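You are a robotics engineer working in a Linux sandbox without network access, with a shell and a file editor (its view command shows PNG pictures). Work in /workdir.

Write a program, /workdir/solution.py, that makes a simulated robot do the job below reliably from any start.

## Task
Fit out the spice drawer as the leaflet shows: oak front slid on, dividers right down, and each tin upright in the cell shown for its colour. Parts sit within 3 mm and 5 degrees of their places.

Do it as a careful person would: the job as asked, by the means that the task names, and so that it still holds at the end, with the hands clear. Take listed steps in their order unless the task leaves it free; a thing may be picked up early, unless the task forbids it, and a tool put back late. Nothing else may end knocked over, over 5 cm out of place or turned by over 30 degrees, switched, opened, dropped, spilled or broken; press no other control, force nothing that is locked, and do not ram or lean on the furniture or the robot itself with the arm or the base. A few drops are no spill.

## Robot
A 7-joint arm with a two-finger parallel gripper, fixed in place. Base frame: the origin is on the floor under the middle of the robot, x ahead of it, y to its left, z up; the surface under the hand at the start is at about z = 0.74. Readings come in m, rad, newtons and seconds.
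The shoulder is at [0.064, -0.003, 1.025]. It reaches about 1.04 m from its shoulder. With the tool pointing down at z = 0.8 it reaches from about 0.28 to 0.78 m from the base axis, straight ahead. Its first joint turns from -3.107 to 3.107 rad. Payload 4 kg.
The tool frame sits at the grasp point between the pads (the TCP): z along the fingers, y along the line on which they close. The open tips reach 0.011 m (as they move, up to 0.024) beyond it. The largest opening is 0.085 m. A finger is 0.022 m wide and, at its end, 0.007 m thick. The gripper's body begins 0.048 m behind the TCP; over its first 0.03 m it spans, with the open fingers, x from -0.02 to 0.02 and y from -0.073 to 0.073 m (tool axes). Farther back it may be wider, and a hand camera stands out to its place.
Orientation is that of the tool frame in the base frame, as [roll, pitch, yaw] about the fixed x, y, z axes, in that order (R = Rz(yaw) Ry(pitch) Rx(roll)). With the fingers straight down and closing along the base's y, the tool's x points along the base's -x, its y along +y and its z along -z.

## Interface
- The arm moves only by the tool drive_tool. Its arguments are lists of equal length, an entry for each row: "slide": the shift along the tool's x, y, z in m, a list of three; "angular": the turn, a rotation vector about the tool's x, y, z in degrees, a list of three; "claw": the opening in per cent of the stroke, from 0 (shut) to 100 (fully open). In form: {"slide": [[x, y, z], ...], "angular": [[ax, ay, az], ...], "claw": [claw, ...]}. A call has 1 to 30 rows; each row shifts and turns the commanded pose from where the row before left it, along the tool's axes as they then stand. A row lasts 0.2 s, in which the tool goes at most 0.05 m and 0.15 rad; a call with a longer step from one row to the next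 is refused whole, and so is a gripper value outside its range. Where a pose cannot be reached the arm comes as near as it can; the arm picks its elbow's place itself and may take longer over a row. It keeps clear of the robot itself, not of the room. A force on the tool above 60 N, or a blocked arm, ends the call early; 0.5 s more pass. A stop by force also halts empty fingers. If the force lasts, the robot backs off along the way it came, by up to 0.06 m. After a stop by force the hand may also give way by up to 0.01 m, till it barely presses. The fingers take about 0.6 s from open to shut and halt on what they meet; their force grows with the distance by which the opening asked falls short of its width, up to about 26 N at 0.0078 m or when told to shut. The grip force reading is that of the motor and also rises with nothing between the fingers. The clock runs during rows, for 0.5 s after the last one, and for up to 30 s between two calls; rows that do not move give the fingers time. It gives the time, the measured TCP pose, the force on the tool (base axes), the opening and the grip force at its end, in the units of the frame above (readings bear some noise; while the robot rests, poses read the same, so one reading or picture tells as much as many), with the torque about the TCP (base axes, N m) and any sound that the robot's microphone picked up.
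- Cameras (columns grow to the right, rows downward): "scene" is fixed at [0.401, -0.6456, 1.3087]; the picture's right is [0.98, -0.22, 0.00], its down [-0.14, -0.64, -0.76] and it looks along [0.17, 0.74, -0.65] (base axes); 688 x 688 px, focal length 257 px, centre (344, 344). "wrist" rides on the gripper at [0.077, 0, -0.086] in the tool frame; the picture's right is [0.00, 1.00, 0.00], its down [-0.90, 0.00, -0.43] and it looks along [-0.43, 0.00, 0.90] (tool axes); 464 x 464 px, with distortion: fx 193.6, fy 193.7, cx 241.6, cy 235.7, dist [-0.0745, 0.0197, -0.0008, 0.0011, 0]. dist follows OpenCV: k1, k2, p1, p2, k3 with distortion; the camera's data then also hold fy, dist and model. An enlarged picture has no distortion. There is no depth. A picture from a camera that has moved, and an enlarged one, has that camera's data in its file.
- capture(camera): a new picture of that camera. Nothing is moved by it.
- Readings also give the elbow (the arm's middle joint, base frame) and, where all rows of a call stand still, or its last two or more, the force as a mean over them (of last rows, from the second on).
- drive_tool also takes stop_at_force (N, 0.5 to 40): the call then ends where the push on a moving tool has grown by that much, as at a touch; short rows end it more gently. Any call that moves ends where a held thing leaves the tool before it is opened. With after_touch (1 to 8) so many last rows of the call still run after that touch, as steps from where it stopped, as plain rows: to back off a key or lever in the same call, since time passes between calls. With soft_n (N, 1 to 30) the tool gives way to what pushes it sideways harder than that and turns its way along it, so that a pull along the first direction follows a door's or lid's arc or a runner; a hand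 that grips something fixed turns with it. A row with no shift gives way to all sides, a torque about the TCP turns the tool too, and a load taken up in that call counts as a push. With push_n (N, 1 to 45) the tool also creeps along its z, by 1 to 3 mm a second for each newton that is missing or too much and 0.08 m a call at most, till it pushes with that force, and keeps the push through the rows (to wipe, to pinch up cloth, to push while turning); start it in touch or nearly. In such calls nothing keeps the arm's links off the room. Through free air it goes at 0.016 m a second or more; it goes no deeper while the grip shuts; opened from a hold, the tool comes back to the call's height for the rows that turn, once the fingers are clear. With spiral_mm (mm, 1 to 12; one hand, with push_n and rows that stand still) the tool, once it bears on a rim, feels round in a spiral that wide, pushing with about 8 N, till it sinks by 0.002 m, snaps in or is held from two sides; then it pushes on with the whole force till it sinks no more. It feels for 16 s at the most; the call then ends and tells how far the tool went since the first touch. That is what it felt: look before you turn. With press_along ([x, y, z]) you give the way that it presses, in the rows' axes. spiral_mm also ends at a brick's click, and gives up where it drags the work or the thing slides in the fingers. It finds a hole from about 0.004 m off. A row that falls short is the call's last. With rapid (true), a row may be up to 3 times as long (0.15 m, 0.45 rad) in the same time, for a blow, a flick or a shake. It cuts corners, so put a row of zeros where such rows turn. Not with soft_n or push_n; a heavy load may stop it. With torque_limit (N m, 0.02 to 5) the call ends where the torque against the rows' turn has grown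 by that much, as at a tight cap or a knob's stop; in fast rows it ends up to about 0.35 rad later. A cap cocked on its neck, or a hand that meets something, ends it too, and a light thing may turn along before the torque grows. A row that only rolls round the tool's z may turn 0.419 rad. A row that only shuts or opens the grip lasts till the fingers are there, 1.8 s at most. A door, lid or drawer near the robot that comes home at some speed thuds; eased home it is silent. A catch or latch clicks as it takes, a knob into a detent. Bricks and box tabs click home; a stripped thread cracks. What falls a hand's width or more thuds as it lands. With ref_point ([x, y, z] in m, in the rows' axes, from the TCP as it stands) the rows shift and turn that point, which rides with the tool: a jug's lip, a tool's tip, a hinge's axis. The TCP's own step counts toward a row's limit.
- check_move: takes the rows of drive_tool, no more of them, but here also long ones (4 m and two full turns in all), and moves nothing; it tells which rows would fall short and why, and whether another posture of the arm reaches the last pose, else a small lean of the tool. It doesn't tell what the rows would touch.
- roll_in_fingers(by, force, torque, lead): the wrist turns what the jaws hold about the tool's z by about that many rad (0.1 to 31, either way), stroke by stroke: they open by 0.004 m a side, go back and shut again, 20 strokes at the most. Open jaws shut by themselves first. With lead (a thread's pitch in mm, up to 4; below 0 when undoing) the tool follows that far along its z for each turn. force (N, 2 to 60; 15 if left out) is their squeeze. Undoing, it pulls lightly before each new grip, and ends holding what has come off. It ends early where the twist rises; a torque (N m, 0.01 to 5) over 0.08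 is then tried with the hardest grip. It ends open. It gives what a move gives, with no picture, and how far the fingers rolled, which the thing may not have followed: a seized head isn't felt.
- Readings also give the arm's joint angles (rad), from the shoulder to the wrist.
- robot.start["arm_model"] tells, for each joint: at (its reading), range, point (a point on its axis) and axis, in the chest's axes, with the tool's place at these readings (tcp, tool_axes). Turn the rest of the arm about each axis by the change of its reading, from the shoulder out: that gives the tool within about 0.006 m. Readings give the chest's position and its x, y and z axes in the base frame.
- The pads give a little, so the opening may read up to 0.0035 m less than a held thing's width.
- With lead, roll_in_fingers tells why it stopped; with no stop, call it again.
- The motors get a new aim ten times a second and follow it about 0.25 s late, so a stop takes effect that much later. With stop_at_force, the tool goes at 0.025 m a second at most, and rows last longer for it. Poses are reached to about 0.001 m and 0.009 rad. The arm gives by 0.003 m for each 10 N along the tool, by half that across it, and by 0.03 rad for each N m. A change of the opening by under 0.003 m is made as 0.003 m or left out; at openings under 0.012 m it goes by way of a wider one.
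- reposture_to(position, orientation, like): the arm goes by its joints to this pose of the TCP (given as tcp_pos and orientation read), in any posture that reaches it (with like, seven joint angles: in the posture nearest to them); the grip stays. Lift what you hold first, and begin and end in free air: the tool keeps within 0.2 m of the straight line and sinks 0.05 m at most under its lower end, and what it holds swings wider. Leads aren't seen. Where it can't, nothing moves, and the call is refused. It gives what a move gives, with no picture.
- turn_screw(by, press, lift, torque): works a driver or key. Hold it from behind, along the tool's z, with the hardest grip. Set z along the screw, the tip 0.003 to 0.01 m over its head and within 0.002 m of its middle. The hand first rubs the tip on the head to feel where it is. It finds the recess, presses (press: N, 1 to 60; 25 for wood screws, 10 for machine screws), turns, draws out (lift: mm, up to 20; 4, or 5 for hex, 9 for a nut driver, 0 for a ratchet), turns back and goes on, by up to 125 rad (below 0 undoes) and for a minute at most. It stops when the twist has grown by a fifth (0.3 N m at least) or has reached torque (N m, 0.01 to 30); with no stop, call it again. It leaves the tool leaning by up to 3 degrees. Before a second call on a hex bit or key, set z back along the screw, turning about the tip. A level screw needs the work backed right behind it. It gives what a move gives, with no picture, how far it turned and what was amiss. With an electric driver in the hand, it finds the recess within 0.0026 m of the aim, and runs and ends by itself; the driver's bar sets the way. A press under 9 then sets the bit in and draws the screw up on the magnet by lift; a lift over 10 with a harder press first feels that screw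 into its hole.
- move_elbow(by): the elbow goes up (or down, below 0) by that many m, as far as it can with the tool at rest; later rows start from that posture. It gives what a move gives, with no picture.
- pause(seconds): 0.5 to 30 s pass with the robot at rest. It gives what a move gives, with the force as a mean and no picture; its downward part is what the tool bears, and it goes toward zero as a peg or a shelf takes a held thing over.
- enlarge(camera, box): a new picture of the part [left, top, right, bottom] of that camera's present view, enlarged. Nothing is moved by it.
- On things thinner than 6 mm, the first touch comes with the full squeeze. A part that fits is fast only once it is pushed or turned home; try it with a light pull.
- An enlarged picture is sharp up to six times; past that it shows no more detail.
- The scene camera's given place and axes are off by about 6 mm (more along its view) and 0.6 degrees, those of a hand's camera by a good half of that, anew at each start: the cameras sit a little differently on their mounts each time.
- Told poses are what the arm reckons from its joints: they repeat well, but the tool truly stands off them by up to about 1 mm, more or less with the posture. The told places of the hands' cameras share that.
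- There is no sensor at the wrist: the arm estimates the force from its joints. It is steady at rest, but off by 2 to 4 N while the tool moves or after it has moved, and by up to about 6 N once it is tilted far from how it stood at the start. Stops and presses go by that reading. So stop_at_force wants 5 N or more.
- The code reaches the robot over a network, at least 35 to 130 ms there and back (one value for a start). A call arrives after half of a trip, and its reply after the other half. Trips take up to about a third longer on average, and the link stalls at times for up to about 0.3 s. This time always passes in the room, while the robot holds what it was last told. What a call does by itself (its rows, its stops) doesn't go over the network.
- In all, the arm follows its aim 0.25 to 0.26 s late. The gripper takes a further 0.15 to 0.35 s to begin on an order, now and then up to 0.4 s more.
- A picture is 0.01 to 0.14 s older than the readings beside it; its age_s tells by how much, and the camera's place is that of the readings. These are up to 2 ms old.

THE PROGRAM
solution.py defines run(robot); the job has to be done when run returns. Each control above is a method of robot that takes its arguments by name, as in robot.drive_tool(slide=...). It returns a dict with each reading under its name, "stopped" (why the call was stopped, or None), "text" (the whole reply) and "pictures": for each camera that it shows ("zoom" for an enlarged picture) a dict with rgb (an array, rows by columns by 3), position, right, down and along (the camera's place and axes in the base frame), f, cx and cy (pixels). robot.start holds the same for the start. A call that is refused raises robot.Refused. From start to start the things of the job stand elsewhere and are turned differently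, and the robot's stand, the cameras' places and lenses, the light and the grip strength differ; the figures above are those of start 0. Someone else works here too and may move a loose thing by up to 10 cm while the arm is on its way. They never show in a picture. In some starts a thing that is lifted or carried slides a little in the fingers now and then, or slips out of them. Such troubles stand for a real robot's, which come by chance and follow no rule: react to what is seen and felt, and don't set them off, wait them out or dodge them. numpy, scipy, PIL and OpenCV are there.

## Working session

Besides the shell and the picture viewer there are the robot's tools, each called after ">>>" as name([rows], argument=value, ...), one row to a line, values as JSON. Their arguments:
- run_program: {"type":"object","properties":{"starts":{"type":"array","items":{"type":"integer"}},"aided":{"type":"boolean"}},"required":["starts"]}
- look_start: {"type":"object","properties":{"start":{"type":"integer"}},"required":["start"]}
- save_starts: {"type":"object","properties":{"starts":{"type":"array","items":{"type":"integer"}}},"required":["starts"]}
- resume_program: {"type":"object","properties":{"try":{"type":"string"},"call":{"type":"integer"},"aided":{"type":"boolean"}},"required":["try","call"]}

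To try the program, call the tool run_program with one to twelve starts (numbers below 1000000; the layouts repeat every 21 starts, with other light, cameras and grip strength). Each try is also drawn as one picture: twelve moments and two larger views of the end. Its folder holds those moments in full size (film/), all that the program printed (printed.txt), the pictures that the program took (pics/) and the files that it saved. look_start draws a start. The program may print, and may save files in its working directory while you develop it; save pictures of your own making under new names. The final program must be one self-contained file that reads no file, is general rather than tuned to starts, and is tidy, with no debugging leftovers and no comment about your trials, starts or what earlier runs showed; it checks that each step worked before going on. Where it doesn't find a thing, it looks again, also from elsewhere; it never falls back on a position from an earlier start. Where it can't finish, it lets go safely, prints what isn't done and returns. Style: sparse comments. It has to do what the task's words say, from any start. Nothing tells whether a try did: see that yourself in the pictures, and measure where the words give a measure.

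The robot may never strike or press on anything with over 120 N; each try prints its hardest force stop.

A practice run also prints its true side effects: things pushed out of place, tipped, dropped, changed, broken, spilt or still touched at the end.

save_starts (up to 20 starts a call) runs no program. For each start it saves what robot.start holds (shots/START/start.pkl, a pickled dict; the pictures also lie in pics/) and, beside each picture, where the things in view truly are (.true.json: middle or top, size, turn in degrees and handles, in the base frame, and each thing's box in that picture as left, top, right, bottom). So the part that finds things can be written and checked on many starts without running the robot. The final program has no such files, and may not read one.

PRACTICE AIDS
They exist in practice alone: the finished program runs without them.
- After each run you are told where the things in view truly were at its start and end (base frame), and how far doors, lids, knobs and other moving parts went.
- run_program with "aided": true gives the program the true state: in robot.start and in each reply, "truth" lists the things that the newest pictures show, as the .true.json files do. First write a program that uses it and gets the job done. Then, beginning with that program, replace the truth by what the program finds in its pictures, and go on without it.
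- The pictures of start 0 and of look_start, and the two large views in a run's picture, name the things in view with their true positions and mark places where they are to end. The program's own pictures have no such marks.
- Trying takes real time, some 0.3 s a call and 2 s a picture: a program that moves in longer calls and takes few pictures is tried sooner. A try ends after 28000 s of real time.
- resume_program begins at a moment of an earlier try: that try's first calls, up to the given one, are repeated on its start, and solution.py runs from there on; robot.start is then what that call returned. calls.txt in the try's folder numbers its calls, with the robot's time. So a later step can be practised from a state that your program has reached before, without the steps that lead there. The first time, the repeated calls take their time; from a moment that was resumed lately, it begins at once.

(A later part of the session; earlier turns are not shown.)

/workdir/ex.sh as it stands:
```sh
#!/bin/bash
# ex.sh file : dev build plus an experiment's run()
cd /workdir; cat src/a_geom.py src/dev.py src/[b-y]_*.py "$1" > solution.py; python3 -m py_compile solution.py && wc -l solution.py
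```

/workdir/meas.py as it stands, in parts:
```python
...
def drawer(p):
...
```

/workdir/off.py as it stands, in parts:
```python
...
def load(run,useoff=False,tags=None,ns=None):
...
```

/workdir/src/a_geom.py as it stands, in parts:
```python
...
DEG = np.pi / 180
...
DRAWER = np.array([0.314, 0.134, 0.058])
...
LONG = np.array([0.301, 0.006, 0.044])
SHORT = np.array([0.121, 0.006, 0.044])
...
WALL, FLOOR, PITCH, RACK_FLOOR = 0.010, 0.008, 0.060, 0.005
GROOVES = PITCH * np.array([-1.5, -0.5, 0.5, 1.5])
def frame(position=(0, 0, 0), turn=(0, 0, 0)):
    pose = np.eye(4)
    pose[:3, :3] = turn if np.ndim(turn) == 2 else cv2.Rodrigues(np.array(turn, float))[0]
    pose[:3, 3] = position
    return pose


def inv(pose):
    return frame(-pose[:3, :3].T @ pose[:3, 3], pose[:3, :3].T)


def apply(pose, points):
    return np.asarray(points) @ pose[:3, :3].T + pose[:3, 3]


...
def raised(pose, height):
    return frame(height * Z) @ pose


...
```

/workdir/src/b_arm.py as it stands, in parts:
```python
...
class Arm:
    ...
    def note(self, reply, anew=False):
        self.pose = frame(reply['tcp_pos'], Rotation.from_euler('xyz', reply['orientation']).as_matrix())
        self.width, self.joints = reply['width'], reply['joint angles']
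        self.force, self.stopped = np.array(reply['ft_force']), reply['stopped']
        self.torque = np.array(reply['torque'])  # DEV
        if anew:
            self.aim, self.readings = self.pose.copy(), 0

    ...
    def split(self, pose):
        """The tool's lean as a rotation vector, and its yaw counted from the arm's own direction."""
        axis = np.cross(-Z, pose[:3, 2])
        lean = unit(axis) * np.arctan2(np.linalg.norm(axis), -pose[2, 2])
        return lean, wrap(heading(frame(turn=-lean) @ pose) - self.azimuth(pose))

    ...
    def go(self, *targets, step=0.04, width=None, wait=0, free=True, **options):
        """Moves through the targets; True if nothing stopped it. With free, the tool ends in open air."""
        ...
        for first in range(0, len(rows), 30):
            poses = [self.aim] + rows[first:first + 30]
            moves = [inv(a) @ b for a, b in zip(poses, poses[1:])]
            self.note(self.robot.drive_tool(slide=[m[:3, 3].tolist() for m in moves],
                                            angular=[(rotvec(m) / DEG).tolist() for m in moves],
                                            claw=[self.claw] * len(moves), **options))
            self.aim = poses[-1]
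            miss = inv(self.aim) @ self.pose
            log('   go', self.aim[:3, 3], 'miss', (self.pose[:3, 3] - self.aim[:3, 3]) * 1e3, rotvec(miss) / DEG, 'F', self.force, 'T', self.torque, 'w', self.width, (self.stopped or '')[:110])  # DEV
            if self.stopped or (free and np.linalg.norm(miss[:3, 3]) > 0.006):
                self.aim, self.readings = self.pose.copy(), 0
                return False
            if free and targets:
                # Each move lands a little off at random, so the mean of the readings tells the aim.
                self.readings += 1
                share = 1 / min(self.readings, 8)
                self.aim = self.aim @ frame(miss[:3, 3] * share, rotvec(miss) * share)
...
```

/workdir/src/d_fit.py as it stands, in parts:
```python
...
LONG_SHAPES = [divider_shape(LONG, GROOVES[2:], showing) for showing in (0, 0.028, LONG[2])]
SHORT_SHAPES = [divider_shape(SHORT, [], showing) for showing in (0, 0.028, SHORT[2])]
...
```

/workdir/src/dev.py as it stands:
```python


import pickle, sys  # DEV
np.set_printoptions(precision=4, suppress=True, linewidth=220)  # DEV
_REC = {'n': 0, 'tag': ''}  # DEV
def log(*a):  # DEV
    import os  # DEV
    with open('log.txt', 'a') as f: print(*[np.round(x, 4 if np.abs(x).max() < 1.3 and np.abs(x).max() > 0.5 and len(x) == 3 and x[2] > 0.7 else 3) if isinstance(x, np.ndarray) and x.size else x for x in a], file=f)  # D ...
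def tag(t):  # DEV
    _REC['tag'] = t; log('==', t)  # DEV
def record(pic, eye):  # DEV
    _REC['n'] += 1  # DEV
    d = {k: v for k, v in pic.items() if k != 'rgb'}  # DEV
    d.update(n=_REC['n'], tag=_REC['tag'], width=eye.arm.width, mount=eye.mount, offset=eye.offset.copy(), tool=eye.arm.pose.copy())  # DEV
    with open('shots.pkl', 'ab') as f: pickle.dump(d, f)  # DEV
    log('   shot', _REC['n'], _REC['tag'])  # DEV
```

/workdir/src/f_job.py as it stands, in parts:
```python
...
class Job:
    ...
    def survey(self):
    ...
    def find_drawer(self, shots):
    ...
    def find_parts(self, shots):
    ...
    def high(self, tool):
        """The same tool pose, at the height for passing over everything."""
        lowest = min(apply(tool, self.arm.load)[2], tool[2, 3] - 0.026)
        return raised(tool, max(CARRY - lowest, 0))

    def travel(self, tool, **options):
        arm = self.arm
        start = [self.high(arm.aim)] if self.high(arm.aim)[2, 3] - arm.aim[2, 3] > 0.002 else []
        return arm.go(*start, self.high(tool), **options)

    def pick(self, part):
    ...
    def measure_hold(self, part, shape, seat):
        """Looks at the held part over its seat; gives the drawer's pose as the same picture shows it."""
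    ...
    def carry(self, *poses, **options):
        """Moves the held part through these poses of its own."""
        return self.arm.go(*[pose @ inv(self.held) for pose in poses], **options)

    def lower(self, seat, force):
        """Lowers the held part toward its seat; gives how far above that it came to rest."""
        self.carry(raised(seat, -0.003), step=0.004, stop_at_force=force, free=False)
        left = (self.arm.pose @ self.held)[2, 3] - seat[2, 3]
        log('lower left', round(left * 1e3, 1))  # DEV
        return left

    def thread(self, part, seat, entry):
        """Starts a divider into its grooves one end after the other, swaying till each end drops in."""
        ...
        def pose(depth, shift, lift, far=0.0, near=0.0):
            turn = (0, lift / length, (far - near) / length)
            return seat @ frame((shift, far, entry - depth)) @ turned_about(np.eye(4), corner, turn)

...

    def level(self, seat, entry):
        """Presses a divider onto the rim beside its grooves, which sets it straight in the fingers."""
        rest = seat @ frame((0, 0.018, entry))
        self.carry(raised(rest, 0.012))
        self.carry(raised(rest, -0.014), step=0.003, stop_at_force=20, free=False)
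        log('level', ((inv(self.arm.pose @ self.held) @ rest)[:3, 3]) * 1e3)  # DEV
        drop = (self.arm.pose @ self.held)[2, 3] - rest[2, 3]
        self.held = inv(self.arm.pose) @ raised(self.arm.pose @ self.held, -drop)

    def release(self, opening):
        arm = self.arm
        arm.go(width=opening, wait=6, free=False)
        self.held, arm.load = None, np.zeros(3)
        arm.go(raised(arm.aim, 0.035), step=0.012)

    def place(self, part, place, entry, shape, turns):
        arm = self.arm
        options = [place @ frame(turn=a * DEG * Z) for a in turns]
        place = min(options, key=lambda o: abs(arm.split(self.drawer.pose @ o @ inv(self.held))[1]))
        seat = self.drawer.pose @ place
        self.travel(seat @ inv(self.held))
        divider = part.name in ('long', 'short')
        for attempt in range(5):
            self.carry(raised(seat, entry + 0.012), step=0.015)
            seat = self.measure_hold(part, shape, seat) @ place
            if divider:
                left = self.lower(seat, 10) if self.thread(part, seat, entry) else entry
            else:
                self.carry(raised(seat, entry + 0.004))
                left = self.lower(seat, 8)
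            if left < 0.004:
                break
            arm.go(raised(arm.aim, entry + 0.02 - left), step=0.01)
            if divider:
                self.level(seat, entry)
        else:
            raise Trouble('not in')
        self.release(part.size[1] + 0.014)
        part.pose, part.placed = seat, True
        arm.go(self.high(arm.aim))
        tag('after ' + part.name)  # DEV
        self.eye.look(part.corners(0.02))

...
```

```bash
cd /workdir && python3 - <<'EOF'
import numpy as np
np.set_printoptions(precision=2,suppress=True,linewidth=200)
L=np.load('runs/007_start3/log.npy')
c=np.cumsum(L[:,:3],0)*[1,-1,-1]*1e3
p=(L[:,6:9]-[0.57,0,0.9])*1e3
o=L[:,9:12].copy(); o[:,0]=o[:,0]%(2*np.pi)-np.pi
for i in list(range(0,46))+list(range(80,147)):
    print(i,c[i],p[i]-c[i],(o[i]*1e3).round(),np.round(L[i,12:19]*1e3).astype(int))
EOF
```

```text
0 [ 0. -0. -0.] [ 0.5 -0.3  0.3] [ 1. -2. -2.] [  -7  606   -9 1503    5 1031   -3]
1 [ 0.3 -0.  -0. ] [ 0.2 -0.4  0.3] [ 1. -2. -2.] [  -7  606   -9 1503    5 1031   -3]
2 [ 0.6 -0.  -0. ] [-0.1 -0.4  0.4] [ 1. -2. -2.] [  -7  606   -9 1503    5 1031   -3]
3 [ 0.9 -0.  -0. ] [ 0.3  0.  -0.1] [ 1. -2. -2.] [  -7  609   -7 1497    5 1033   -3]
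4 [ 1.2 -0.  -0. ] [ 0.2 -0.1  0.4] [ 1. -2. -2.] [  -7  607   -7 1497    5 1033   -3]
5 [ 1.5 -0.  -0. ] [-0.1 -0.1  0.3] [ 1. -2. -2.] [  -7  607   -7 1497    5 1033   -3]
6 [ 1.8 -0.  -0. ] [1.1 0.  0.7] [ 1. -2. -2.] [  -7  611   -7 1492    5 1037   -3]
7 [ 2.1 -0.  -0. ] [ 0.7 -0.1  0.6] [ 1. -2. -2.] [  -7  611   -7 1492    5 1035   -3]
8 [ 2.4 -0.  -0. ] [ 0.4 -0.1  0.6] [ 1. -2. -2.] [  -7  611   -7 1492    5 1035   -3]
9 [ 2.7 -0.  -0. ] [ 0.1 -0.1  0.6] [ 1. -2. -2.] [  -7  611   -7 1492    5 1035   -3]
10 [ 3. -0. -0.] [-0.2 -0.1  0.6] [ 1. -2. -2.] [  -7  611   -7 1492    5 1035   -3]
11 [ 3.3 -0.  -0. ] [ 0.4 -0.9  0.5] [ 1. -2. -2.] [  -9  613   -7 1489    5 1037   -2]
12 [ 3.6 -0.  -0. ] [0.6 0.4 0.5] [ 1. -2. -2.] [  -7  614   -7 1487    5 1038   -3]
13 [ 3.9 -0.  -0. ] [0.2 0.3 0.4] [ 1. -2. -2.] [  -7  614   -7 1487    5 1038   -3]
14 [ 4.2 -0.  -0. ] [-0.1  0.3  0.5] [ 1. -2. -2.] [  -7  613   -7 1487    5 1038   -3]
15 [ 4.5 -0.  -0. ] [ 0.4 -0.6  0.7] [ 1. -2. -2.] [  -9  616   -7 1484    5 1040   -2]
16 [ 4.8 -0.  -0. ] [ 0.1 -0.5  0.7] [ 1. -2. -2.] [  -7  614   -7 1484    5 1040   -2]
17 [ 5.1 -0.  -0. ] [0.5 0.5 0.6] [ 1. -2. -2.] [  -5  616   -7 1482    5 1042   -3]
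18 [ 5.4 -0.  -0. ] [0.1 0.4 0.5] [ 1. -2. -2.] [  -7  616   -7 1482    5 1040   -3]
19 [ 5.7 -0.  -0. ] [ 0.6 -0.3  0.4] [ 1. -2. -2.] [  -7  618   -7 1478    5 1044   -3]
20 [ 6. -0. -0.] [ 0.3 -0.1  0.4] [ 1. -2. -2.] [  -7  618   -7 1478    5 1042   -3]
21 [ 6.  -0.3 -0. ] [0.3 0.2 0.5] [ 1. -2. -2.] [  -7  618   -7 1478    5 1042   -3]
22 [ 6.  -0.6 -0. ] [0.3 0.5 0.4] [ 1. -2. -2.] [  -7  618   -7 1478    5 1042   -3]
23 [ 6.  -0.9 -0. ] [0.3 0.8 0.4] [ 1. -2. -2.] [  -7  618   -7 1478    5 1042   -3]
24 [ 6.  -1.2 -0. ] [ 0.7 -0.4  0.7] [ 1. -2. -2.] [ -10  618   -7 1478    5 1044    0]
25 [ 6.  -1.5 -0. ] [ 0.6 -0.   0.6] [ 1. -2. -2.] [ -10  618   -7 1478    5 1044    0]
26 [ 6.  -1.8 -0. ] [0.6 0.3 0.7] [ 1. -2. -2.] [ -10  618   -7 1478    5 1044    0]
27 [ 6.  -2.1 -0. ] [0.6 0.6 0.6] [ 1. -2. -2.] [ -10  618   -7 1478    5 1044    0]
28 [ 6.  -2.4 -0. ] [ 0.1 -0.1  0.4] [ 1. -2. -2.] [ -12  618   -7 1480    5 1042    2]
29 [ 6.  -2.7 -0. ] [0.1 0.3 0.4] [ 1. -2. -2.] [ -12  618   -7 1480    5 1042    2]
30 [ 6. -3. -0.] [ 0.7 -0.1  0.5] [ 1. -2. -2.] [ -12  620   -7 1477    5 1044    3]
31 [ 6.  -3.3 -0. ] [0.8 0.3 0.5] [ 1. -2. -2.] [ -12  620   -7 1477    5 1044    3]
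32 [ 6.  -3.6 -0. ] [ 0.3 -0.3  0.7] [ 1. -4. -2.] [ -14  618   -7 1478    5 1042    5]
33 [ 6.  -3.9 -0. ] [0.3 0.1 0.7] [ 1. -2. -2.] [ -14  618   -7 1478    5 1042    3]
34 [ 6.  -4.2 -0. ] [0.3 0.4 0.6] [ 1. -2. -2.] [ -14  618   -7 1478    5 1042    3]
35 [ 6.  -4.5 -0. ] [0.3 0.7 0.7] [ 1. -2. -2.] [ -14  618   -7 1478    5 1042    3]
36 [ 6.  -4.8 -0. ] [ 0.7 -0.3  0.8] [ 1. -2. -2.] [ -17  618   -7 1478    5 1044    7]
37 [ 6.  -5.1 -0. ] [0.6 0.1 0.6] [ 1. -2. -2.] [ -17  618   -7 1478    5 1044    7]
38 [ 6.  -5.4 -0. ] [0.6 0.4 0.7] [ 1. -2. -2.] [ -17  618   -7 1478    5 1044    7]
39 [ 6.  -5.7 -0. ] [0.6 0.7 0.7] [ 1. -2. -2.] [ -17  618   -7 1478    5 1044    7]
40 [ 6. -6. -0.] [ 0.  -0.3  0.6] [ 1. -2. -2.] [ -19  618   -7 1480    5 1042    9]
41 [ 5.7 -6.  -0. ] [ 0.3 -0.2  0.6] [ 1. -2. -2.] [ -19  618   -7 1480    5 1042    9]
42 [ 5.4 -6.  -0. ] [ 0.6 -0.2  0.6] [ 1. -2. -2.] [ -19  618   -7 1480    5 1042    9]
43 [ 5.1 -6.  -0. ] [ 0.9 -0.2  0.6] [ 1. -2. -2.] [ -19  618   -7 1480    5 1042    9]
44 [ 4.8 -6.  -0. ] [ 1.2 -0.2  0.6] [ 1. -2. -2.] [ -19  618   -7 1480    5 1042    9]
45 [ 4.5 -6.  -0. ] [0.5 0.7 0.7] [ 1. -4. -2.] [ -17  616   -7 1484    5 1040    7]
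80 [ 0. -0. -0.] [ 0.2 -0.3  0.4] [ 1. -2. -2.] [  -9  606   -7 1503    5 1031   -2]
81 [ 0.  -0.  -0.3] [ 0.2 -0.3  0.7] [ 1. -2. -2.] [  -9  606   -7 1503    5 1030   -2]
82 [ 0.  -0.  -0.6] [ 0.2 -0.3  1.1] [ 1. -2. -2.] [  -9  606   -9 1503    5 1030   -2]
83 [ 0.  -0.  -0.9] [0.9 0.5 0.1] [ 1. -2. -2.] [  -7  607   -7 1503    5 1030   -5]
84 [ 0.  -0.  -1.2] [0.9 0.4 0.5] [ 1. -2. -2.] [  -7  607   -7 1503    5 1030   -3]
85 [ 0.  -0.  -1.5] [0.9 0.4 0.8] [ 1. -2. -2.] [  -7  607   -7 1503    5 1030   -3]
86 [ 0.  -0.  -1.8] [ 0.5  0.3 -0. ] [ 1. -2. -2.] [  -7  609   -7 1504    5 1026   -3]
87 [ 0.  -0.  -2.1] [0.6 0.4 0.3] [ 1. -2. -2.] [  -7  609   -7 1504    5 1026   -3]
88 [ 0.  -0.  -2.4] [0.6 0.3 0.7] [ 1. -2. -2.] [  -7  609   -7 1504    5 1026   -3]
89 [ 0.  -0.  -2.7] [ 0.6  0.3 -0. ] [ 1. -2. -2.] [  -7  611   -7 1504    5 1025   -3]
90 [ 0. -0. -3.] [0.6 0.3 0.2] [ 1. -2. -2.] [  -7  611   -7 1504    5 1025   -3]
91 [ 0.  -0.  -3.3] [0.6 0.3 0.6] [ 1. -2. -2.] [  -7  611   -7 1504    5 1025   -3]
92 [ 0.  -0.  -3.6] [0.6 0.3 0.9] [ 1. -2. -2.] [  -7  611   -7 1504    5 1025   -3]
93 [ 0.  -0.  -3.6] [0.6 0.4 0.9] [ 1. -2. -2.] [  -7  611   -7 1504    5 1025   -3]
94 [ 0.  -0.  -3.6] [0.6 0.3 0.9] [ 1. -2. -2.] [  -7  611   -7 1504    5 1025   -3]
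95 [ 0.  -0.  -3.6] [0.6 0.3 0.9] [ 1. -2. -2.] [  -7  611   -7 1504    5 1025   -3]
96 [ 0.  -0.  -3.6] [0.6 0.3 0.9] [ 1. -2. -2.] [  -7  611   -7 1504    5 1025   -3]
97 [ 0.  -0.  -3.6] [0.6 0.3 0.9] [ 1. -2. -2.] [  -7  611   -7 1504    5 1025   -3]
98 [ 0.  -0.  -3.6] [0.6 0.2 0.1] [ -1.  -2. -10.] [  -5  611   -5 1506    3 1021  -12]
99 [ 0.  -0.  -3.6] [0.7 0.1 0.2] [ -1.  -2. -10.] [  -5  611   -5 1506    3 1021  -12]
100 [ 0.  -0.  -3.6] [0.7 0.1 0.2] [ -1.  -2. -10.] [  -5  611   -5 1506    3 1021  -12]
101 [ 0.  -0.  -3.6] [0.7 0.1 0.2] [ -1.  -2. -10.] [  -5  611   -5 1506    3 1021  -12]
102 [ 0.  -0.  -3.6] [0.7 0.1 0.2] [ -1.  -2. -10.] [  -5  611   -5 1506    3 1021  -12]
103 [ 0.  -0.  -3.6] [0.7 0.3 0.2] [  0.  -2. -19.] [  -3  611   -3 1506    2 1021  -19]
104 [ 0.  -0.  -3.6] [0.7 0.2 0.2] [  0.  -2. -19.] [  -3  611   -3 1506    2 1021  -19]
105 [ 0.  -0.  -3.6] [0.7 0.2 0.2] [  0.  -2. -19.] [  -3  611   -3 1506    2 1021  -19]
106 [ 0.  -0.  -3.6] [0.7 0.2 0.2] [  0.  -2. -19.] [  -3  611   -3 1506    2 1021  -19]
107 [ 0.  -0.  -3.6] [0.6 0.2 0.8] [ -5.  -9. -19.] [   0  606    0 1515    7 1012  -23]
108 [ 0.  -0.  -3.6] [0.8 0.1 1. ] [ -5. -11. -19.] [   0  606    0 1515    7 1012  -23]
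109 [ 0.  -0.  -3.6] [0.8 0.1 0.9] [ -5. -11. -19.] [   0  606    0 1515    7 1012  -23]
110 [ 0.  -0.  -3.6] [0.8 0.1 0.9] [ -5. -11. -19.] [   0  606    0 1515    7 1012  -23]
111 [ 0.  -0.  -3.6] [0.8 0.1 0.9] [ -5. -11. -19.] [   0  606    0 1515    7 1012  -23]
112 [ 0.  -0.  -3.6] [0.7 0.1 0.9] [ -5. -11. -19.] [   0  606    0 1515    7 1012  -23]
113 [ 0.  -0.  -3.6] [0.9 0.1 0.6] [ -4. -19. -19.] [  -2  600   -2 1525    5  998  -23]
114 [ 0.  -0.  -3.6] [0.3 0.1 0.5] [ -4. -17. -19.] [  -2  600   -2 1525    5  998  -23]
115 [ 0.  -0.  -3.6] [0.3 0.1 0.5] [ -4. -17. -19.] [  -2  600   -2 1525    5  998  -23]
116 [ 0.  -0.  -3.6] [0.4 0.1 0.5] [ -4. -17. -19.] [  -2  600   -2 1525    5  998  -23]
117 [ 0.38  0.4  -3.6 ] [0.62 0.5  0.4 ] [ -4. -17. -19.] [   0  602   -2 1524    5  998  -24]
118 [ 2.3   0.08 -3.6 ] [ 0.4  -0.48  0.2 ] [ -4. -17. -19.] [  -2  606   -2 1517    5 1002  -21]
119 [ 0.69 -1.   -3.6 ] [ 0.21  0.6  -0.1 ] [ -4. -17. -19.] [  -2  602   -2 1524    5  998  -21]
120 [ 4.6  -3.84 -3.6 ] [ 0.6  -0.46  0.7 ] [ -4. -17. -19.] [  -9  609   -2 1506    5 1009  -14]
121 [ 2.49 -0.05 -3.6 ] [1.21 0.15 0.6 ] [ -4. -17. -17.] [   0  607   -2 1513    5 1004  -21]
122 [ 0.62 -0.17 -3.6 ] [0.58 0.57 0.5 ] [ -4. -17. -19.] [   0  602   -2 1522    5 1000  -23]
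123 [-6.35  0.48 -3.6 ] [0.35 0.92 0.3 ] [ -4. -17. -17.] [   2  588   -2 1550    7  986  -24]
124 [-10.09   2.68  -3.6 ] [0.79 0.42 0.3 ] [ -4. -17. -19.] [   5  581   -2 1562    7  981  -30]
125 [-11.72   3.63  -3.6 ] [1.12 0.67 0.4 ] [ -4. -17. -19.] [   7  578   -3 1567    7  977  -31]
126 [-10.49   0.5   -3.6 ] [0.19 0.4  0.6 ] [ -4. -17. -19.] [   0  579   -3 1566    7  979  -24]
127 [-10.87  -3.6   -3.6 ] [0.47 0.4  0.5 ] [ -4. -17. -19.] [  -9  579   -2 1566    5  979  -16]
128 [-12.87  -4.65  -3.6 ] [0.67 0.15 0.3 ] [ -4. -17. -19.] [ -10  576   -2 1573    5  976  -14]
129 [-10.16  -4.93  -3.6 ] [-0.04  0.33  0.4 ] [ -4. -17. -19.] [ -10  579   -2 1564    5  981  -12]
130 [-12.39  -2.17  -3.6 ] [0.69 0.17 0.5 ] [ -4. -17. -17.] [  -5  576   -2 1573    7  976  -17]
131 [-13.76  -2.83  -3.6 ] [0.46 0.33 0.4 ] [ -4. -17. -19.] [  -7  572   -2 1576    7  974  -17]
132 [-16.79  -2.2   -3.6 ] [-0.01  0.6  -0.5 ] [ -4. -17. -17.] [  -5  567   -3 1590    7  967  -19]
133 [-17.27  -3.82  -3.6 ] [ 0.07  0.22 -0.3 ] [ -4. -17. -19.] [  -9  567   -3 1592    7  967  -16]
134 [-16.63  -4.89  -3.6 ] [ 0.23 -0.11  0.4 ] [ -4. -17. -19.] [ -12  567   -2 1588    7  969  -12]
135 [-18.59  -4.5   -3.6 ] [0.59 0.8  0.4 ] [ -4. -17. -19.] [  -9  564   -3 1593    7  965  -14]
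136 [-16.23  -8.98  -3.6 ] [0.53 0.78 0.6 ] [ -4. -17. -19.] [ -19  569   -2 1585    5  970   -5]
137 [-20.01 -13.52  -3.6 ] [0.51 0.52 0.3 ] [ -4. -17. -19.] [ -30  562   -2 1599    5  963    5]
138 [-15.97 -15.87  -3.6 ] [0.57 0.07 0.6 ] [ -4. -17. -19.] [ -33  569   -2 1583    5  970   10]
139 [-15.18 -14.93  -3.6 ] [0.38 0.33 0.5 ] [ -4. -17. -19.] [ -31  571   -2 1581    5  972    9]
140 [-10.81 -20.81  -3.6 ] [-0.39  0.51  0.3 ] [ -4. -17. -19.] [ -44  579   -2 1567    3  979   19]
141 [ -5.4  -24.75  -3.6 ] [-0.3  -0.05  0.4 ] [ -4. -17. -19.] [ -51  590    0 1545    3  990   30]
142 [ -4.33 -21.13  -3.6 ] [0.13 0.33 0.4 ] [ -4. -17. -19.] [ -42  593    0 1539    5  991   21]
143 [ -4.34 -23.1   -3.6 ] [-0.06 -0.1   0.1 ] [ -4. -17. -19.] [ -47  592    0 1541    3  990   26]
144 [ -8.21 -24.28  -3.6 ] [-0.29  0.18  0.3 ] [ -4. -17. -19.] [ -49  583    0 1559    3  983   28]
145 [ -6.92 -26.37  -3.6 ] [-0.58  0.27  0.5 ] [ -4. -17. -19.] [ -52  586    0 1552    3  986   31]
146 [-10.47 -24.38  -3.6 ] [0.27 0.08 0.1 ] [ -4. -17. -19.] [ -49  581    0 1564    5  979   28]
```

```bash
cd /workdir && python3 - <<'EOF'
import numpy as np
np.set_printoptions(precision=3,suppress=True,linewidth=200)
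L=np.load('runs/007_start3/log.npy')
p=(L[:,6:9]-[0.57,0,0.9])*1e3
keep=[0]+[i for i in range(1,len(p)) if np.linalg.norm(p[i]-p[i-1])>0.35]
p=p[keep]; print(len(p))
g=np.arange(-1.8,1.8,0.01)
best=[]
for kz in np.arange(0,1.8,0.03):
    E=np.exp(2j*np.pi*kz*p[:,2]); A=np.exp(2j*np.pi*np.outer(g,p[:,0])); B=np.exp(2j*np.pi*np.outer(g,p[:,1]))
    S=np.abs((A*E)@B.T)/len(p)
    S[np.hypot(*np.meshgrid(g,g))<0.15]=0
    i,j=np.unravel_index(S.argmax(),S.shape); best.append((S.max(),g[i],g[j],kz))
for b in best[::2]: print(np.array(b))
EOF
```

```text
68
[ 0.492 -0.02  -0.19   0.   ]
[0.493 0.01  0.19  0.06 ]
[ 0.489 -0.64  -0.8    0.12 ]
[ 0.466 -0.65  -0.76   0.18 ]
[ 0.43 -0.02 -0.19  0.24]
[0.421 0.01  0.19  0.3  ]
[ 0.462 -0.64  -0.8    0.36 ]
[ 0.455 -0.65  -0.8    0.42 ]
[ 0.43 -0.66 -0.76  0.48]
[ 0.406 -0.83   0.6    0.54 ]
[ 0.439 -0.64  -0.79   0.6  ]
[ 0.473 -0.65  -0.79   0.66 ]
[ 0.436 -0.66  -0.79   0.72 ]
[ 0.424 -0.67  -0.76   0.78 ]
[ 0.391  1.41  -1.51   0.84 ]
[ 0.378 -0.49   1.23   0.9  ]
[0.401 1.52  1.3   0.96 ]
[0.399 1.51  1.3   1.02 ]
[ 0.421  1.42  -1.51   1.08 ]
[ 0.437  0.11  -0.81   1.14 ]
[ 0.427 -1.38   0.52   1.2  ]
[ 0.43 -0.14 -0.23  1.26]
[ 0.421 -0.15  -0.23   1.32 ]
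[ 0.401  1.41  -1.5    1.38 ]
[ 0.408 -1.37   0.52   1.44 ]
[ 0.412 -0.13  -0.23   1.5  ]
[ 0.431 -0.15  -0.23   1.56 ]
[0.428 1.35  1.39  1.62 ]
[0.383 1.44  1.44  1.68 ]
[ 0.376 -1.38   0.52   1.74 ]
[0.398 0.86  0.87  1.8  ]
```

```bash
cd /workdir && python3 - <<'EOF'
import numpy as np
np.set_printoptions(precision=2,suppress=True,linewidth=200)
L=np.load('runs/007_start3/log.npy')
p=(L[:,6:9]-[0.57,0,0.9])*1e3
c=np.cumsum(L[:,:3],0)*[1,-1,-1]*1e3
keep=[0]+[i for i in range(1,len(p)) if np.linalg.norm(p[i]-p[i-1])>0.35]
prev=0
for i in keep[:42]:
    d=p[i]-p[prev]
    print(i,'cmd',c[i],'pos',p[i],'step',d,round(np.linalg.norm(d),2),'F',L[i,19:22]); prev=i
EOF
cat start0/pics/000_wrist.json | head -30
```

```text
0 cmd [ 0. -0. -0.] pos [ 0.5 -0.3  0.3] step [0. 0. 0.] 0.0 F [ 0.5  1.2 -0.3]
3 cmd [ 0.9 -0.  -0. ] pos [ 1.2 -0.  -0.1] step [ 0.7  0.3 -0.4] 0.86 F [0.7 1.6 0.1]
4 cmd [ 1.2 -0.  -0. ] pos [ 1.4 -0.1  0.4] step [ 0.2 -0.1  0.5] 0.55 F [0.9 1.5 0.3]
6 cmd [ 1.8 -0.  -0. ] pos [ 2.9 -0.   0.7] step [1.5 0.1 0.3] 1.53 F [0.6 1.9 0.7]
11 cmd [ 3.3 -0.  -0. ] pos [ 3.7 -0.9  0.5] step [ 0.8 -0.9 -0.2] 1.22 F [0.7 2.2 0.5]
12 cmd [ 3.6 -0.  -0. ] pos [4.2 0.4 0.5] step [0.5 1.3 0. ] 1.39 F [0.4 1.6 0. ]
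15 cmd [ 4.5 -0.  -0. ] pos [ 4.9 -0.6  0.7] step [ 0.7 -1.   0.2] 1.24 F [0.5 1.8 0. ]
17 cmd [ 5.1 -0.  -0. ] pos [5.6 0.5 0.6] step [ 0.7  1.1 -0.1] 1.31 F [0.2 0.8 0.1]
19 cmd [ 5.7 -0.  -0. ] pos [ 6.3 -0.3  0.4] step [ 0.7 -0.8 -0.2] 1.08 F [ 0.   0.3 -0.6]
24 cmd [ 6.  -1.2 -0. ] pos [ 6.7 -1.6  0.7] step [ 0.4 -1.3  0.3] 1.39 F [-0.9  0.2  0.1]
28 cmd [ 6.  -2.4 -0. ] pos [ 6.1 -2.5  0.4] step [-0.6 -0.9 -0.3] 1.12 F [-0.7  0.6  0. ]
30 cmd [ 6. -3. -0.] pos [ 6.7 -3.1  0.5] step [ 0.6 -0.6  0.1] 0.85 F [-1.1  0.6  0.1]
32 cmd [ 6.  -3.6 -0. ] pos [ 6.3 -3.9  0.7] step [-0.4 -0.8  0.2] 0.92 F [-0.7  0.2 -0.2]
36 cmd [ 6.  -4.8 -0. ] pos [ 6.7 -5.1  0.8] step [ 0.4 -1.2  0.1] 1.27 F [-0.8  0.6  0.1]
40 cmd [ 6. -6. -0.] pos [ 6.  -6.3  0.6] step [-0.7 -1.2 -0.2] 1.4 F [-0.8  1.   0.4]
45 cmd [ 4.5 -6.  -0. ] pos [ 5.  -5.3  0.7] step [-1.   1.   0.1] 1.42 F [-0.2  0.6  0.5]
46 cmd [ 4.2 -6.  -0. ] pos [ 4.6 -6.3  0.7] step [-0.4 -1.   0. ] 1.08 F [-0.3  0.8  0.7]
48 cmd [ 3.6 -6.  -0. ] pos [ 3.9 -5.8  0.4] step [-0.7  0.5 -0.3] 0.91 F [-0.6  1.2  1.3]
49 cmd [ 3.3 -6.  -0. ] pos [ 4.2 -6.2  0.3] step [ 0.3 -0.4 -0.1] 0.51 F [-0.7  1.1  1.4]
51 cmd [ 2.7 -6.  -0. ] pos [ 3.4 -5.6  0.4] step [-0.8  0.6  0.1] 1.0 F [-0.8  0.7  1.4]
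53 cmd [ 2.1 -6.  -0. ] pos [ 2.7 -6.3  0.3] step [-0.7 -0.7 -0.1] 0.99 F [-1.   0.3  1.3]
54 cmd [ 1.8 -6.  -0. ] pos [ 2.  -5.7  0.6] step [-0.7  0.6  0.3] 0.97 F [-1.4  0.1  1.1]
58 cmd [ 0.6 -6.  -0. ] pos [ 1.2 -6.   0.8] step [-0.8 -0.3  0.2] 0.88 F [-2.  -0.7  2.1]
59 cmd [ 0.3 -6.  -0. ] pos [ 1.  -5.9  0.4] step [-0.2  0.1 -0.4] 0.46 F [-1.9 -0.5  2. ]
61 cmd [ 0.  -5.7 -0. ] pos [ 0.3 -5.4  0.3] step [-0.7  0.5 -0.1] 0.87 F [-1.5 -0.5  1.7]
65 cmd [ 0.  -4.5 -0. ] pos [ 0.7 -4.2  0.3] step [0.4 1.2 0. ] 1.26 F [-1.1 -0.8  2.1]
67 cmd [ 0.  -3.9 -0. ] pos [ 0.2 -3.9  0.4] step [-0.5  0.3  0.1] 0.59 F [-2.1 -1.3  2.2]
69 cmd [ 0.  -3.3 -0. ] pos [ 0.6 -3.1  0.5] step [0.4 0.8 0.1] 0.9 F [-1.1 -1.   2.2]
73 cmd [ 0.  -2.1 -0. ] pos [ 0.2 -1.6  0.3] step [-0.4  1.5 -0.2] 1.57 F [-1.  -1.   2.3]
77 cmd [ 0.  -0.9 -0. ] pos [ 1.  -0.9  0.3] step [0.8 0.7 0. ] 1.06 F [-0.4 -0.9  2.4]
78 cmd [ 0.  -0.6 -0. ] pos [ 0.2 -0.2  0.4] step [-0.8  0.7  0.1] 1.07 F [-1.  -0.6  2.3]
83 cmd [ 0.  -0.  -0.9] pos [ 0.9  0.5 -0.8] step [ 0.7  0.7 -1.2] 1.56 F [-0.7 -0.4  2.4]
86 cmd [ 0.  -0.  -1.8] pos [ 0.5  0.3 -1.8] step [-0.4 -0.2 -1. ] 1.1 F [-0.7 -0.8  2.1]
89 cmd [ 0.  -0.  -2.7] pos [ 0.6  0.3 -2.7] step [ 0.1  0.  -0.9] 0.91 F [-0.7 -0.8  1.9]
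98 cmd [ 0.  -0.  -3.6] pos [ 0.6  0.2 -3.5] step [ 0.  -0.1 -0.8] 0.81 F [-1.3 -0.8  2.1]
107 cmd [ 0.  -0.  -3.6] pos [ 0.6  0.2 -2.8] step [0.  0.  0.7] 0.7 F [0.5 0.3 2. ]
113 cmd [ 0.  -0.  -3.6] pos [ 0.9  0.1 -3. ] step [ 0.3 -0.1 -0.2] 0.37 F [ 1.2 -0.3  1.1]
114 cmd [ 0.  -0.  -3.6] pos [ 0.3  0.1 -3.1] step [-0.6  0.  -0.1] 0.61 F [ 1.1 -0.4  1.4]
117 cmd [ 0.38  0.4  -3.6 ] pos [ 1.   0.9 -3.2] step [ 0.7  0.8 -0.1] 1.07 F [0.6 0.1 1.7]
118 cmd [ 2.3   0.08 -3.6 ] pos [ 2.7 -0.4 -3.4] step [ 1.7 -1.3 -0.2] 2.15 F [0.6 0.3 1.7]
119 cmd [ 0.69 -1.   -3.6 ] pos [ 0.9 -0.4 -3.7] step [-1.8  0.  -0.3] 1.82 F [0.5 0.6 2. ]
120 cmd [ 4.6  -3.84 -3.6 ] pos [ 5.2 -4.3 -2.9] step [ 4.3 -3.9  0.8] 5.86 F [-0.1  0.7  1.8]
{"position": [0.2428, 0.3298, 1.1278], "right": [-0.0033, 1.0, 0.0009], "down": [0.9021, 0.0026, 0.4314], "along": [0.4314, 0.0023, -0.9021], "f": 193.6, "cx": 241.6, "cy": 235.7, "fy": 193.7, "dist": [-0.0745, 0.0197, -0.0008, 0.0011, 0], "model": "radial", "age_s": 0.046}
```

```bash
cd /workdir && python3 -c "
import json
d=json.load(open('shots/3/pics/000_scene.true.json'))
print({k:v for k,v in d.items() if k!='things'})
for t in d['things'][:4]: print(t)
"; sed -n 1,12p runs/011_start0/calls.txt | head -3; grep -n "" runs/011_start0/calls.txt | sed -n 26,48p | tr '\n' ';'
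```

```text
{'time_s': 0.0}
{'name': 'oak drawer front', 'centre': [0.753, -0.296, 0.786], 'size': [0.018, 0.156, 0.092], 'yaw': 37.0, 'tilt': 0, 'foot_top_z': [0.74, 0.832], 'box': [385, 398, 468, 449]}
{'name': 'long divider', 'centre': [0.766, 0.046, 0.767], 'size': [0.301, 0.006, 0.044], 'yaw': -94.0, 'tilt': 0, 'foot_top_z': [0.745, 0.789], 'box': [313, 312, 369, 381]}
{'name': 'short divider', 'centre': [0.685, -0.025, 0.767], 'size': [0.121, 0.006, 0.044], 'yaw': -94.0, 'tilt': 0, 'foot_top_z': [0.745, 0.789], 'box': [316, 349, 340, 389]}
{'name': 'short divider', 'centre': [0.695, 0.127, 0.767], 'size': [0.121, 0.006, 0.044], 'yaw': -94.0, 'tilt': 0, 'foot_top_z': [0.745, 0.789], 'box': [293, 321, 313, 354]}
1 9.9 s reposture_to
2 10.0 s enlarge
3 12.9 s drive_tool
26:26 50.0 s enlarge;27:27 51.2 s drive_tool;28:28 55.1 s drive_tool;29:29 57.5 s drive_tool;30:30 59.6 s drive_tool;31:31 61.4 s drive_tool;32:32 64.2 s drive_tool;33:33 65.5 s drive_tool;34:34 65.5 s enlarge;35:35 67.1 s drive_tool;36:36 72.5 s drive_tool;37:37 78.1 s drive_tool;38:38 78.8 s drive_tool;39:39 81.8 s drive_tool;40:40 84.0 s drive_tool;41:41 84.9 s drive_tool;42:42 85.0 s enlarge;43:43 85.8 s drive_tool;44:44 91.2 s drive_tool;45:45 96.8 s drive_tool;46:46 97.5 s drive_tool;47:47 99.4 s drive_tool;48:48 100.8 s drive_tool;
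```

```bash
cd /workdir && python3 - <<'EOF'
p='src/b_arm.py'; s=open(p).read()
s=s.replace("""        self.torque = np.array(reply['torque'])  # DEV
""","""        self.torque = np.array(reply['torque']); self.truth = near_truth(reply, self.pose)  # DEV
""")
s=s.replace("""'w', self.width, (self.stopped""","""'w', self.width, self.truth, (self.stopped""")
open(p,'w').write(s)
p='src/dev.py'; s=open(p).read()
s+='''def near_truth(reply, pose):  # DEV
    T = [t for t in reply.get('truth') or [] if 'box' not in t['name'] and np.linalg.norm(np.array(t['centre']) - pose[:3, 3]) < 0.055]  # DEV
    if not T: return ''  # DEV
    t = min(T, key=lambda t: np.linalg.norm(np.array(t['centre']) - apply(pose, [0.01, 0, 0.02])))  # DEV
    return '<%s %s h%d t%s>' % (t['name'][:5], np.round(apply(inv(pose), t['centre']) * 1e3, 1), round((t['foot_top_z'][1] - t['foot_top_z'][0]) * 1e3), t['tilt'])  # DEV
'''
open(p,'w').write(s)
p='src/f_job.py'; s=open(p).read()
a=s.index("    def level(self"); b=s.index("    def release")
s=s[:a]+'''    def level(self, part):
        """Presses a divider onto the drawer's rim, which sets it straight in the fingers."""
        arm = self.arm
        rests = [self.drawer.pose @ frame((0, 0.0005 + WALL / 2 - DRAWER[1] / 2, part.size[2]), a * Z) for a in (0, np.pi)]
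        rest = min(rests, key=lambda r: abs(arm.split(r @ inv(self.held))[1]))
        self.carry(raised(rest, 0.03))
        self.carry(raised(rest, -0.014), step=0.003, stop_at_force=16, free=False)
        drop = (arm.pose @ self.held)[2, 3] - rest[2, 3]
        log('level', round(drop * 1e3, 1))  # DEV
        self.held = inv(arm.pose) @ raised(arm.pose @ self.held, -drop)
        self.carry(raised(rest, 0.015))

    def feel_in(self, part, seat, entry):
        """Starts a part into its grooves, weaving about as it sinks so that either end finds its way."""
        turns = np.arange(30)
        weave = np.c_[np.sin(turns * np.pi / 5), np.sin(turns * np.pi / 2)] * [0.0012, 0.0012]
        self.carry(raised(seat, entry + 0.003))
        poses = [seat @ frame((*xy, entry - depth)) for xy, depth in zip(weave, np.linspace(0, 0.0035, 30))]
        return self.carry(*poses, stop_at_force=14, free=False)

'''+s[b:]
s=s.replace("self.level(seat, entry)","self.level(part)")
open(p,'w').write(s)
EOF
cat > dev/e2.py <<'EOF'

def run(robot):
    job = Job(robot); arm = job.arm
    shots = job.survey(); job.find_drawer(shots); job.find_parts(shots)
    rng = np.random.default_rng(int(robot.start['tcp_pos'][0]*1e4))
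    floor = FLOOR - DRAWER[2]; entry = -floor
    for name, place, shape, turns in (('long', frame((0, 0, floor + LONG[2])), LONG_SHAPES[2], [0, 180]), ('short', frame((GROOVES[1], 0, floor + SHORT[2])), SHORT_SHAPES[2], [90, -90])):
        part = [p for p in job.parts if p.name == name][0]
        job.pick(part)
        options = [place @ frame(turn=a * DEG * Z) for a in turns]
        place = min(options, key=lambda o: abs(arm.split(job.drawer.pose @ o @ inv(job.held))[1]))
        seat = job.drawer.pose @ place
        job.travel(seat @ inv(job.held))
        held0 = job.held.copy()
        for k in range(12):
            job.carry(raised(seat, entry + 0.012), step=0.015)
            seat = job.measure_hold(part, shape, seat) @ place
            e = np.zeros(3)
            off = seat @ frame((e[0], e[1], 0), (0, 0, e[2]))
            mode = ['plain', 'weave', 'tilt'][k % 3]
            log('mode', mode)
            if mode == 'plain': ok = job.carry(raised(off, entry + 0.003)) and job.carry(raised(off, entry - 0.004), step=0.002, free=False, stop_at_force=10)
            elif mode == 'weave': ok = job.feel_in(part, off, entry)
            else: ok = job.thread(part, off, entry)
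            job.carry(raised(off, entry - 0.009), step=0.002, free=False, stop_at_force=10)
            left = job.lower(off, 10) if ok else entry
            log('TRIAL', name, mode, ok, round(left * 1e3, 1), arm.truth)
            if k < 11:
                arm.go(raised(arm.aim, entry + 0.03 - left), step=0.01)
                if left > 0.002: job.level(part)
        job.release(0.02); part.pose = seat; arm.go(job.high(arm.aim))
EOF
./ex.sh dev/e2.py
```

```text
886 solution.py
```

>>> run_program(starts=[3,0], aided=true)

```text
start 3: the program ran to its end; ended at 458 s after 234 calls; force stops 0; side effects: none; picture: runs/012_start3/film.png
truly, at the start (base frame, m): oak drawer front middle [0.753, -0.296, 0.786], turned 37.0 degrees; long divider middle [0.766, 0.046, 0.767], turned -94.0 degrees; short divider middle [0.685, -0.025, 0.767], turned -94.0 degrees; short divider middle [0.695, 0.127, 0.767], turned -94.0 degrees; short divider middle [0.723, -0.027, 0.767], turned -94.0 degrees; short divider middle [0.733, 0.125, 0.767], turned -94.0 degrees; cinnamon tin middle [0.608, 0.315, 0.782], turned -124.0 degrees; paprika tin middle [0.538, 0.207, 0.782], turned -90.0 degrees; turmeric tin middle [0.429, -0.255, 0.782], turned -84.0 degrees; thyme tin middle [0.702, 0.233, 0.782], turned -74.0 degrees; cloves tin middle [0.464, 0.339, 0.782], turned -37.0 degrees; ginger tin middle [0.615, -0.239, 0.782], turned -102.0 degrees; poppy seeds tin middle [0.684, 0.316, 0.782], turned -94.0 degrees; mace tin middle [0.624, 0.22, 0.782], turned -92.0 degrees; nutmeg tin middle [0.603, -0.366, 0.782], turned -94.0 degrees; juniper tin middle [0.509, -0.293, 0.782], turned -33.0 degrees
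truly, at the end (base frame, m): oak drawer front middle [0.753, -0.296, 0.786], turned 37.0 degrees; long divider middle [0.567, -0.011, 0.769], turned -91.0 degrees; short divider middle [0.685, -0.014, 0.767], turned -94.0 degrees; short divider middle [0.695, 0.127, 0.767], turned -94.0 degrees; short divider middle [0.723, -0.027, 0.767], turned -94.0 degrees; short divider middle [0.733, 0.125, 0.767], turned -94.0 degrees; paprika tin middle [0.538, 0.207, 0.782], turned -90.0 degrees; turmeric tin middle [0.429, -0.255, 0.782], turned -84.0 degrees; thyme tin middle [0.702, 0.233, 0.782], turned -74.0 degrees; cloves tin middle [0.464, 0.339, 0.782], turned -37.0 degrees; ginger tin middle [0.615, -0.239, 0.782], turned -102.0 degrees; poppy seeds tin middle [0.684, 0.316, 0.782], turned -94.0 degrees; mace tin middle [0.624, 0.22, 0.782], turned -92.0 degrees; nutmeg tin middle [0.603, -0.366, 0.782], turned -94.0 degrees; juniper tin middle [0.509, -0.293, 0.782], turned -33.0 degrees; spice drawer box middle [0.567, -0.014, 0.769], turned -91.0 degrees

start 0: the program ran to its end; ended at 516 s after 252 calls; force stops 0; side effects: none; picture: runs/012_start0/film.png
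truly, at the start (base frame, m): oak drawer front middle [0.751, -0.314, 0.786], turned 14.0 degrees; long divider middle [0.785, -0.006, 0.767], turned -85.0 degrees; short divider middle [0.715, -0.088, 0.767], turned -85.0 degrees; short divider middle [0.703, 0.063, 0.767], turned -85.0 degrees; short divider middle [0.753, -0.085, 0.767], turned -85.0 degrees; short divider middle [0.741, 0.066, 0.767], turned -85.0 degrees; cinnamon tin middle [0.505, 0.166, 0.782], turned -154.0 degrees; paprika tin middle [0.388, 0.165, 0.782], turned 8.0 degrees; turmeric tin middle [0.42, -0.275, 0.782], turned -114.0 degrees; thyme tin middle [0.71, 0.175, 0.782], turned -78.0 degrees; cloves tin middle [0.566, 0.255, 0.782], turned 50.0 degrees; ginger tin middle [0.635, -0.302, 0.782], turned 130.0 degrees; poppy seeds tin middle [0.746, 0.271, 0.782], turned -94.0 degrees; mace tin middle [0.594, 0.148, 0.782], turned -100.0 degrees; nutmeg tin middle [0.597, -0.395, 0.782], turned -82.0 degrees; juniper tin middle [0.528, -0.283, 0.782], turned -68.0 degrees
truly, at the end (base frame, m): oak drawer front middle [0.751, -0.314, 0.786], turned 14.0 degrees; long divider middle [0.784, -0.005, 0.767], turned -86.0 degrees; short divider middle [0.519, -0.032, 0.768], turned 93.0 degrees; short divider middle [0.704, 0.063, 0.767], turned -86.0 degrees; short divider middle [0.754, -0.085, 0.767], turned -86.0 degrees; short divider middle [0.742, 0.066, 0.767], turned -86.0 degrees; cinnamon tin middle [0.505, 0.166, 0.782], turned -154.0 degrees; paprika tin middle [0.388, 0.165, 0.782], turned 8.0 degrees; turmeric tin middle [0.42, -0.275, 0.782], turned -114.0 degrees; thyme tin middle [0.71, 0.175, 0.782], turned -78.0 degrees; cloves tin middle [0.566, 0.255, 0.782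], turned 50.0 degrees; ginger tin middle [0.635, -0.302, 0.782], turned 130.0 degrees; poppy seeds tin middle [0.746, 0.271, 0.782], turned -94.0 degrees; mace tin middle [0.594, 0.148, 0.782], turned -100.0 degrees; nutmeg tin middle [0.597, -0.395, 0.782], turned -82.0 degrees; juniper tin middle [0.528, -0.283, 0.782], turned -68.0 degrees
```

```bash
cd /workdir && for s in 3 0; do echo S$s; grep -E "TRIAL|level" runs/012_start$s/log.txt | cut -c1-120; done
```

```text
S3
TRIAL long plain True -2.1 <long  [-0.1  0.7 23.9] h44 t0>
TRIAL long weave True 29.8 <long  [-0.4  0.4 24.1] h80 t7>
level -2.2
TRIAL long tilt True -0.9 <long  [-0.6 -0.  23.3] h44 t0>
TRIAL long plain True -1.2 <long  [-0.7 -0.3 23.1] h44 t0>
TRIAL long weave True -1.4 <long  [-0.9 -0.1 23. ] h44 t0>
TRIAL long tilt True 0.8 <long  [ 0.2  0.1 25.3] h44 t0>
TRIAL long plain True 0.3 <long  [-0.5  0.1 25. ] h44 t0>
TRIAL long weave True 0.1 <long  [-0.4  0.3 25.3] h44 t0>
TRIAL long tilt True 2.5 <long  [-0.5  0.5 28. ] h44 t0>
level 3.4
TRIAL long plain True -1.4 <long  [-0.8 -0.4 27.9] h44 t0>
TRIAL long weave True -1.4 <long  [-0.5  0.6 28. ] h44 t0>
TRIAL long tilt True -1.3 <long  [ 0.1  0.4 27.9] h44 t0>
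TRIAL short plain True -3.5 <long  [30.3 30.  22.6] h44 t0>
TRIAL short weave True -3.2 <long  [30.1 30.6 23. ] h44 t0>
TRIAL short tilt True -3.2 <long  [31.8 30.5 22.7] h44 t0>
TRIAL short plain True -3.7 <long  [29.  30.4 22.3] h44 t0>
TRIAL short weave True -3.5 <long  [27.5 29.9 22.7] h44 t0>
TRIAL short tilt True -3.9 <long  [27.2 30.1 22.4] h44 t0>
TRIAL short plain True -3.5 <long  [26.  30.4 22.7] h44 t0>
TRIAL short weave True -3.3 <long  [26.  30.7 23. ] h44 t0>
TRIAL short tilt True -2.6 <long  [26.2 30.3 23.8] h44 t0>
TRIAL short plain True -2.8 <long  [26.4 30.4 23.6] h44 t0>
TRIAL short weave True -2.6 <long  [25.9 29.9 23.7] h44 t0>
TRIAL short tilt True -3.2 <long  [26.3 29.9 23.2] h44 t0>
S0
TRIAL long plain True -3.9 
TRIAL long weave True -3.1 
TRIAL long tilt True -2.9 
TRIAL long plain True -2.5 
TRIAL long weave True -2.4 
TRIAL long tilt True -1.2 
TRIAL long plain True -2.4 
TRIAL long weave True -2.1 
TRIAL long tilt True -1.5 
TRIAL long plain True -2.0 
TRIAL long weave True -2.0 
TRIAL long tilt True -1.4 
TRIAL short plain True 31.8 <short [31.2 -0.1 18.8] h64 t10>
level -2.6
TRIAL short weave True 40.7 <short [21.1 -0.1 38.9] h95 t27>
level -12.0
TRIAL short tilt False 50.0 <short [21.4 -0.1 38.7] h94 t27>
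level -8.5
TRIAL short plain False 50.0 <short [21.   0.3 29. ] h83 t21>
level 0.1
TRIAL short weave True 29.6 <short [18.   0.4  6.7] h96 t28>
level -0.1
TRIAL short tilt True 24.1 <short [16.9 -0.5  1.4] h97 t28>
level -0.0
TRIAL short plain True 20.2 <short [16.9  0.2 -2.4] h96 t28>
level -0.2
TRIAL short weave True 15.8 <short [16.6  0.4 -6.8] h97 t28>
level 0.0
TRIAL short tilt True 13.9 <short [16.   0.3 -8.8] h96 t28>
level -0.0
TRIAL short plain False 50.0 <short [17.5 -0.1 37.5] h96 t28>
level -0.4
TRIAL short weave True -0.7 <short [-21.2   3.6   2.7] h44 t19>
TRIAL short tilt True -0.8 <short [-21.3   3.1   2.8] h44 t19>
```

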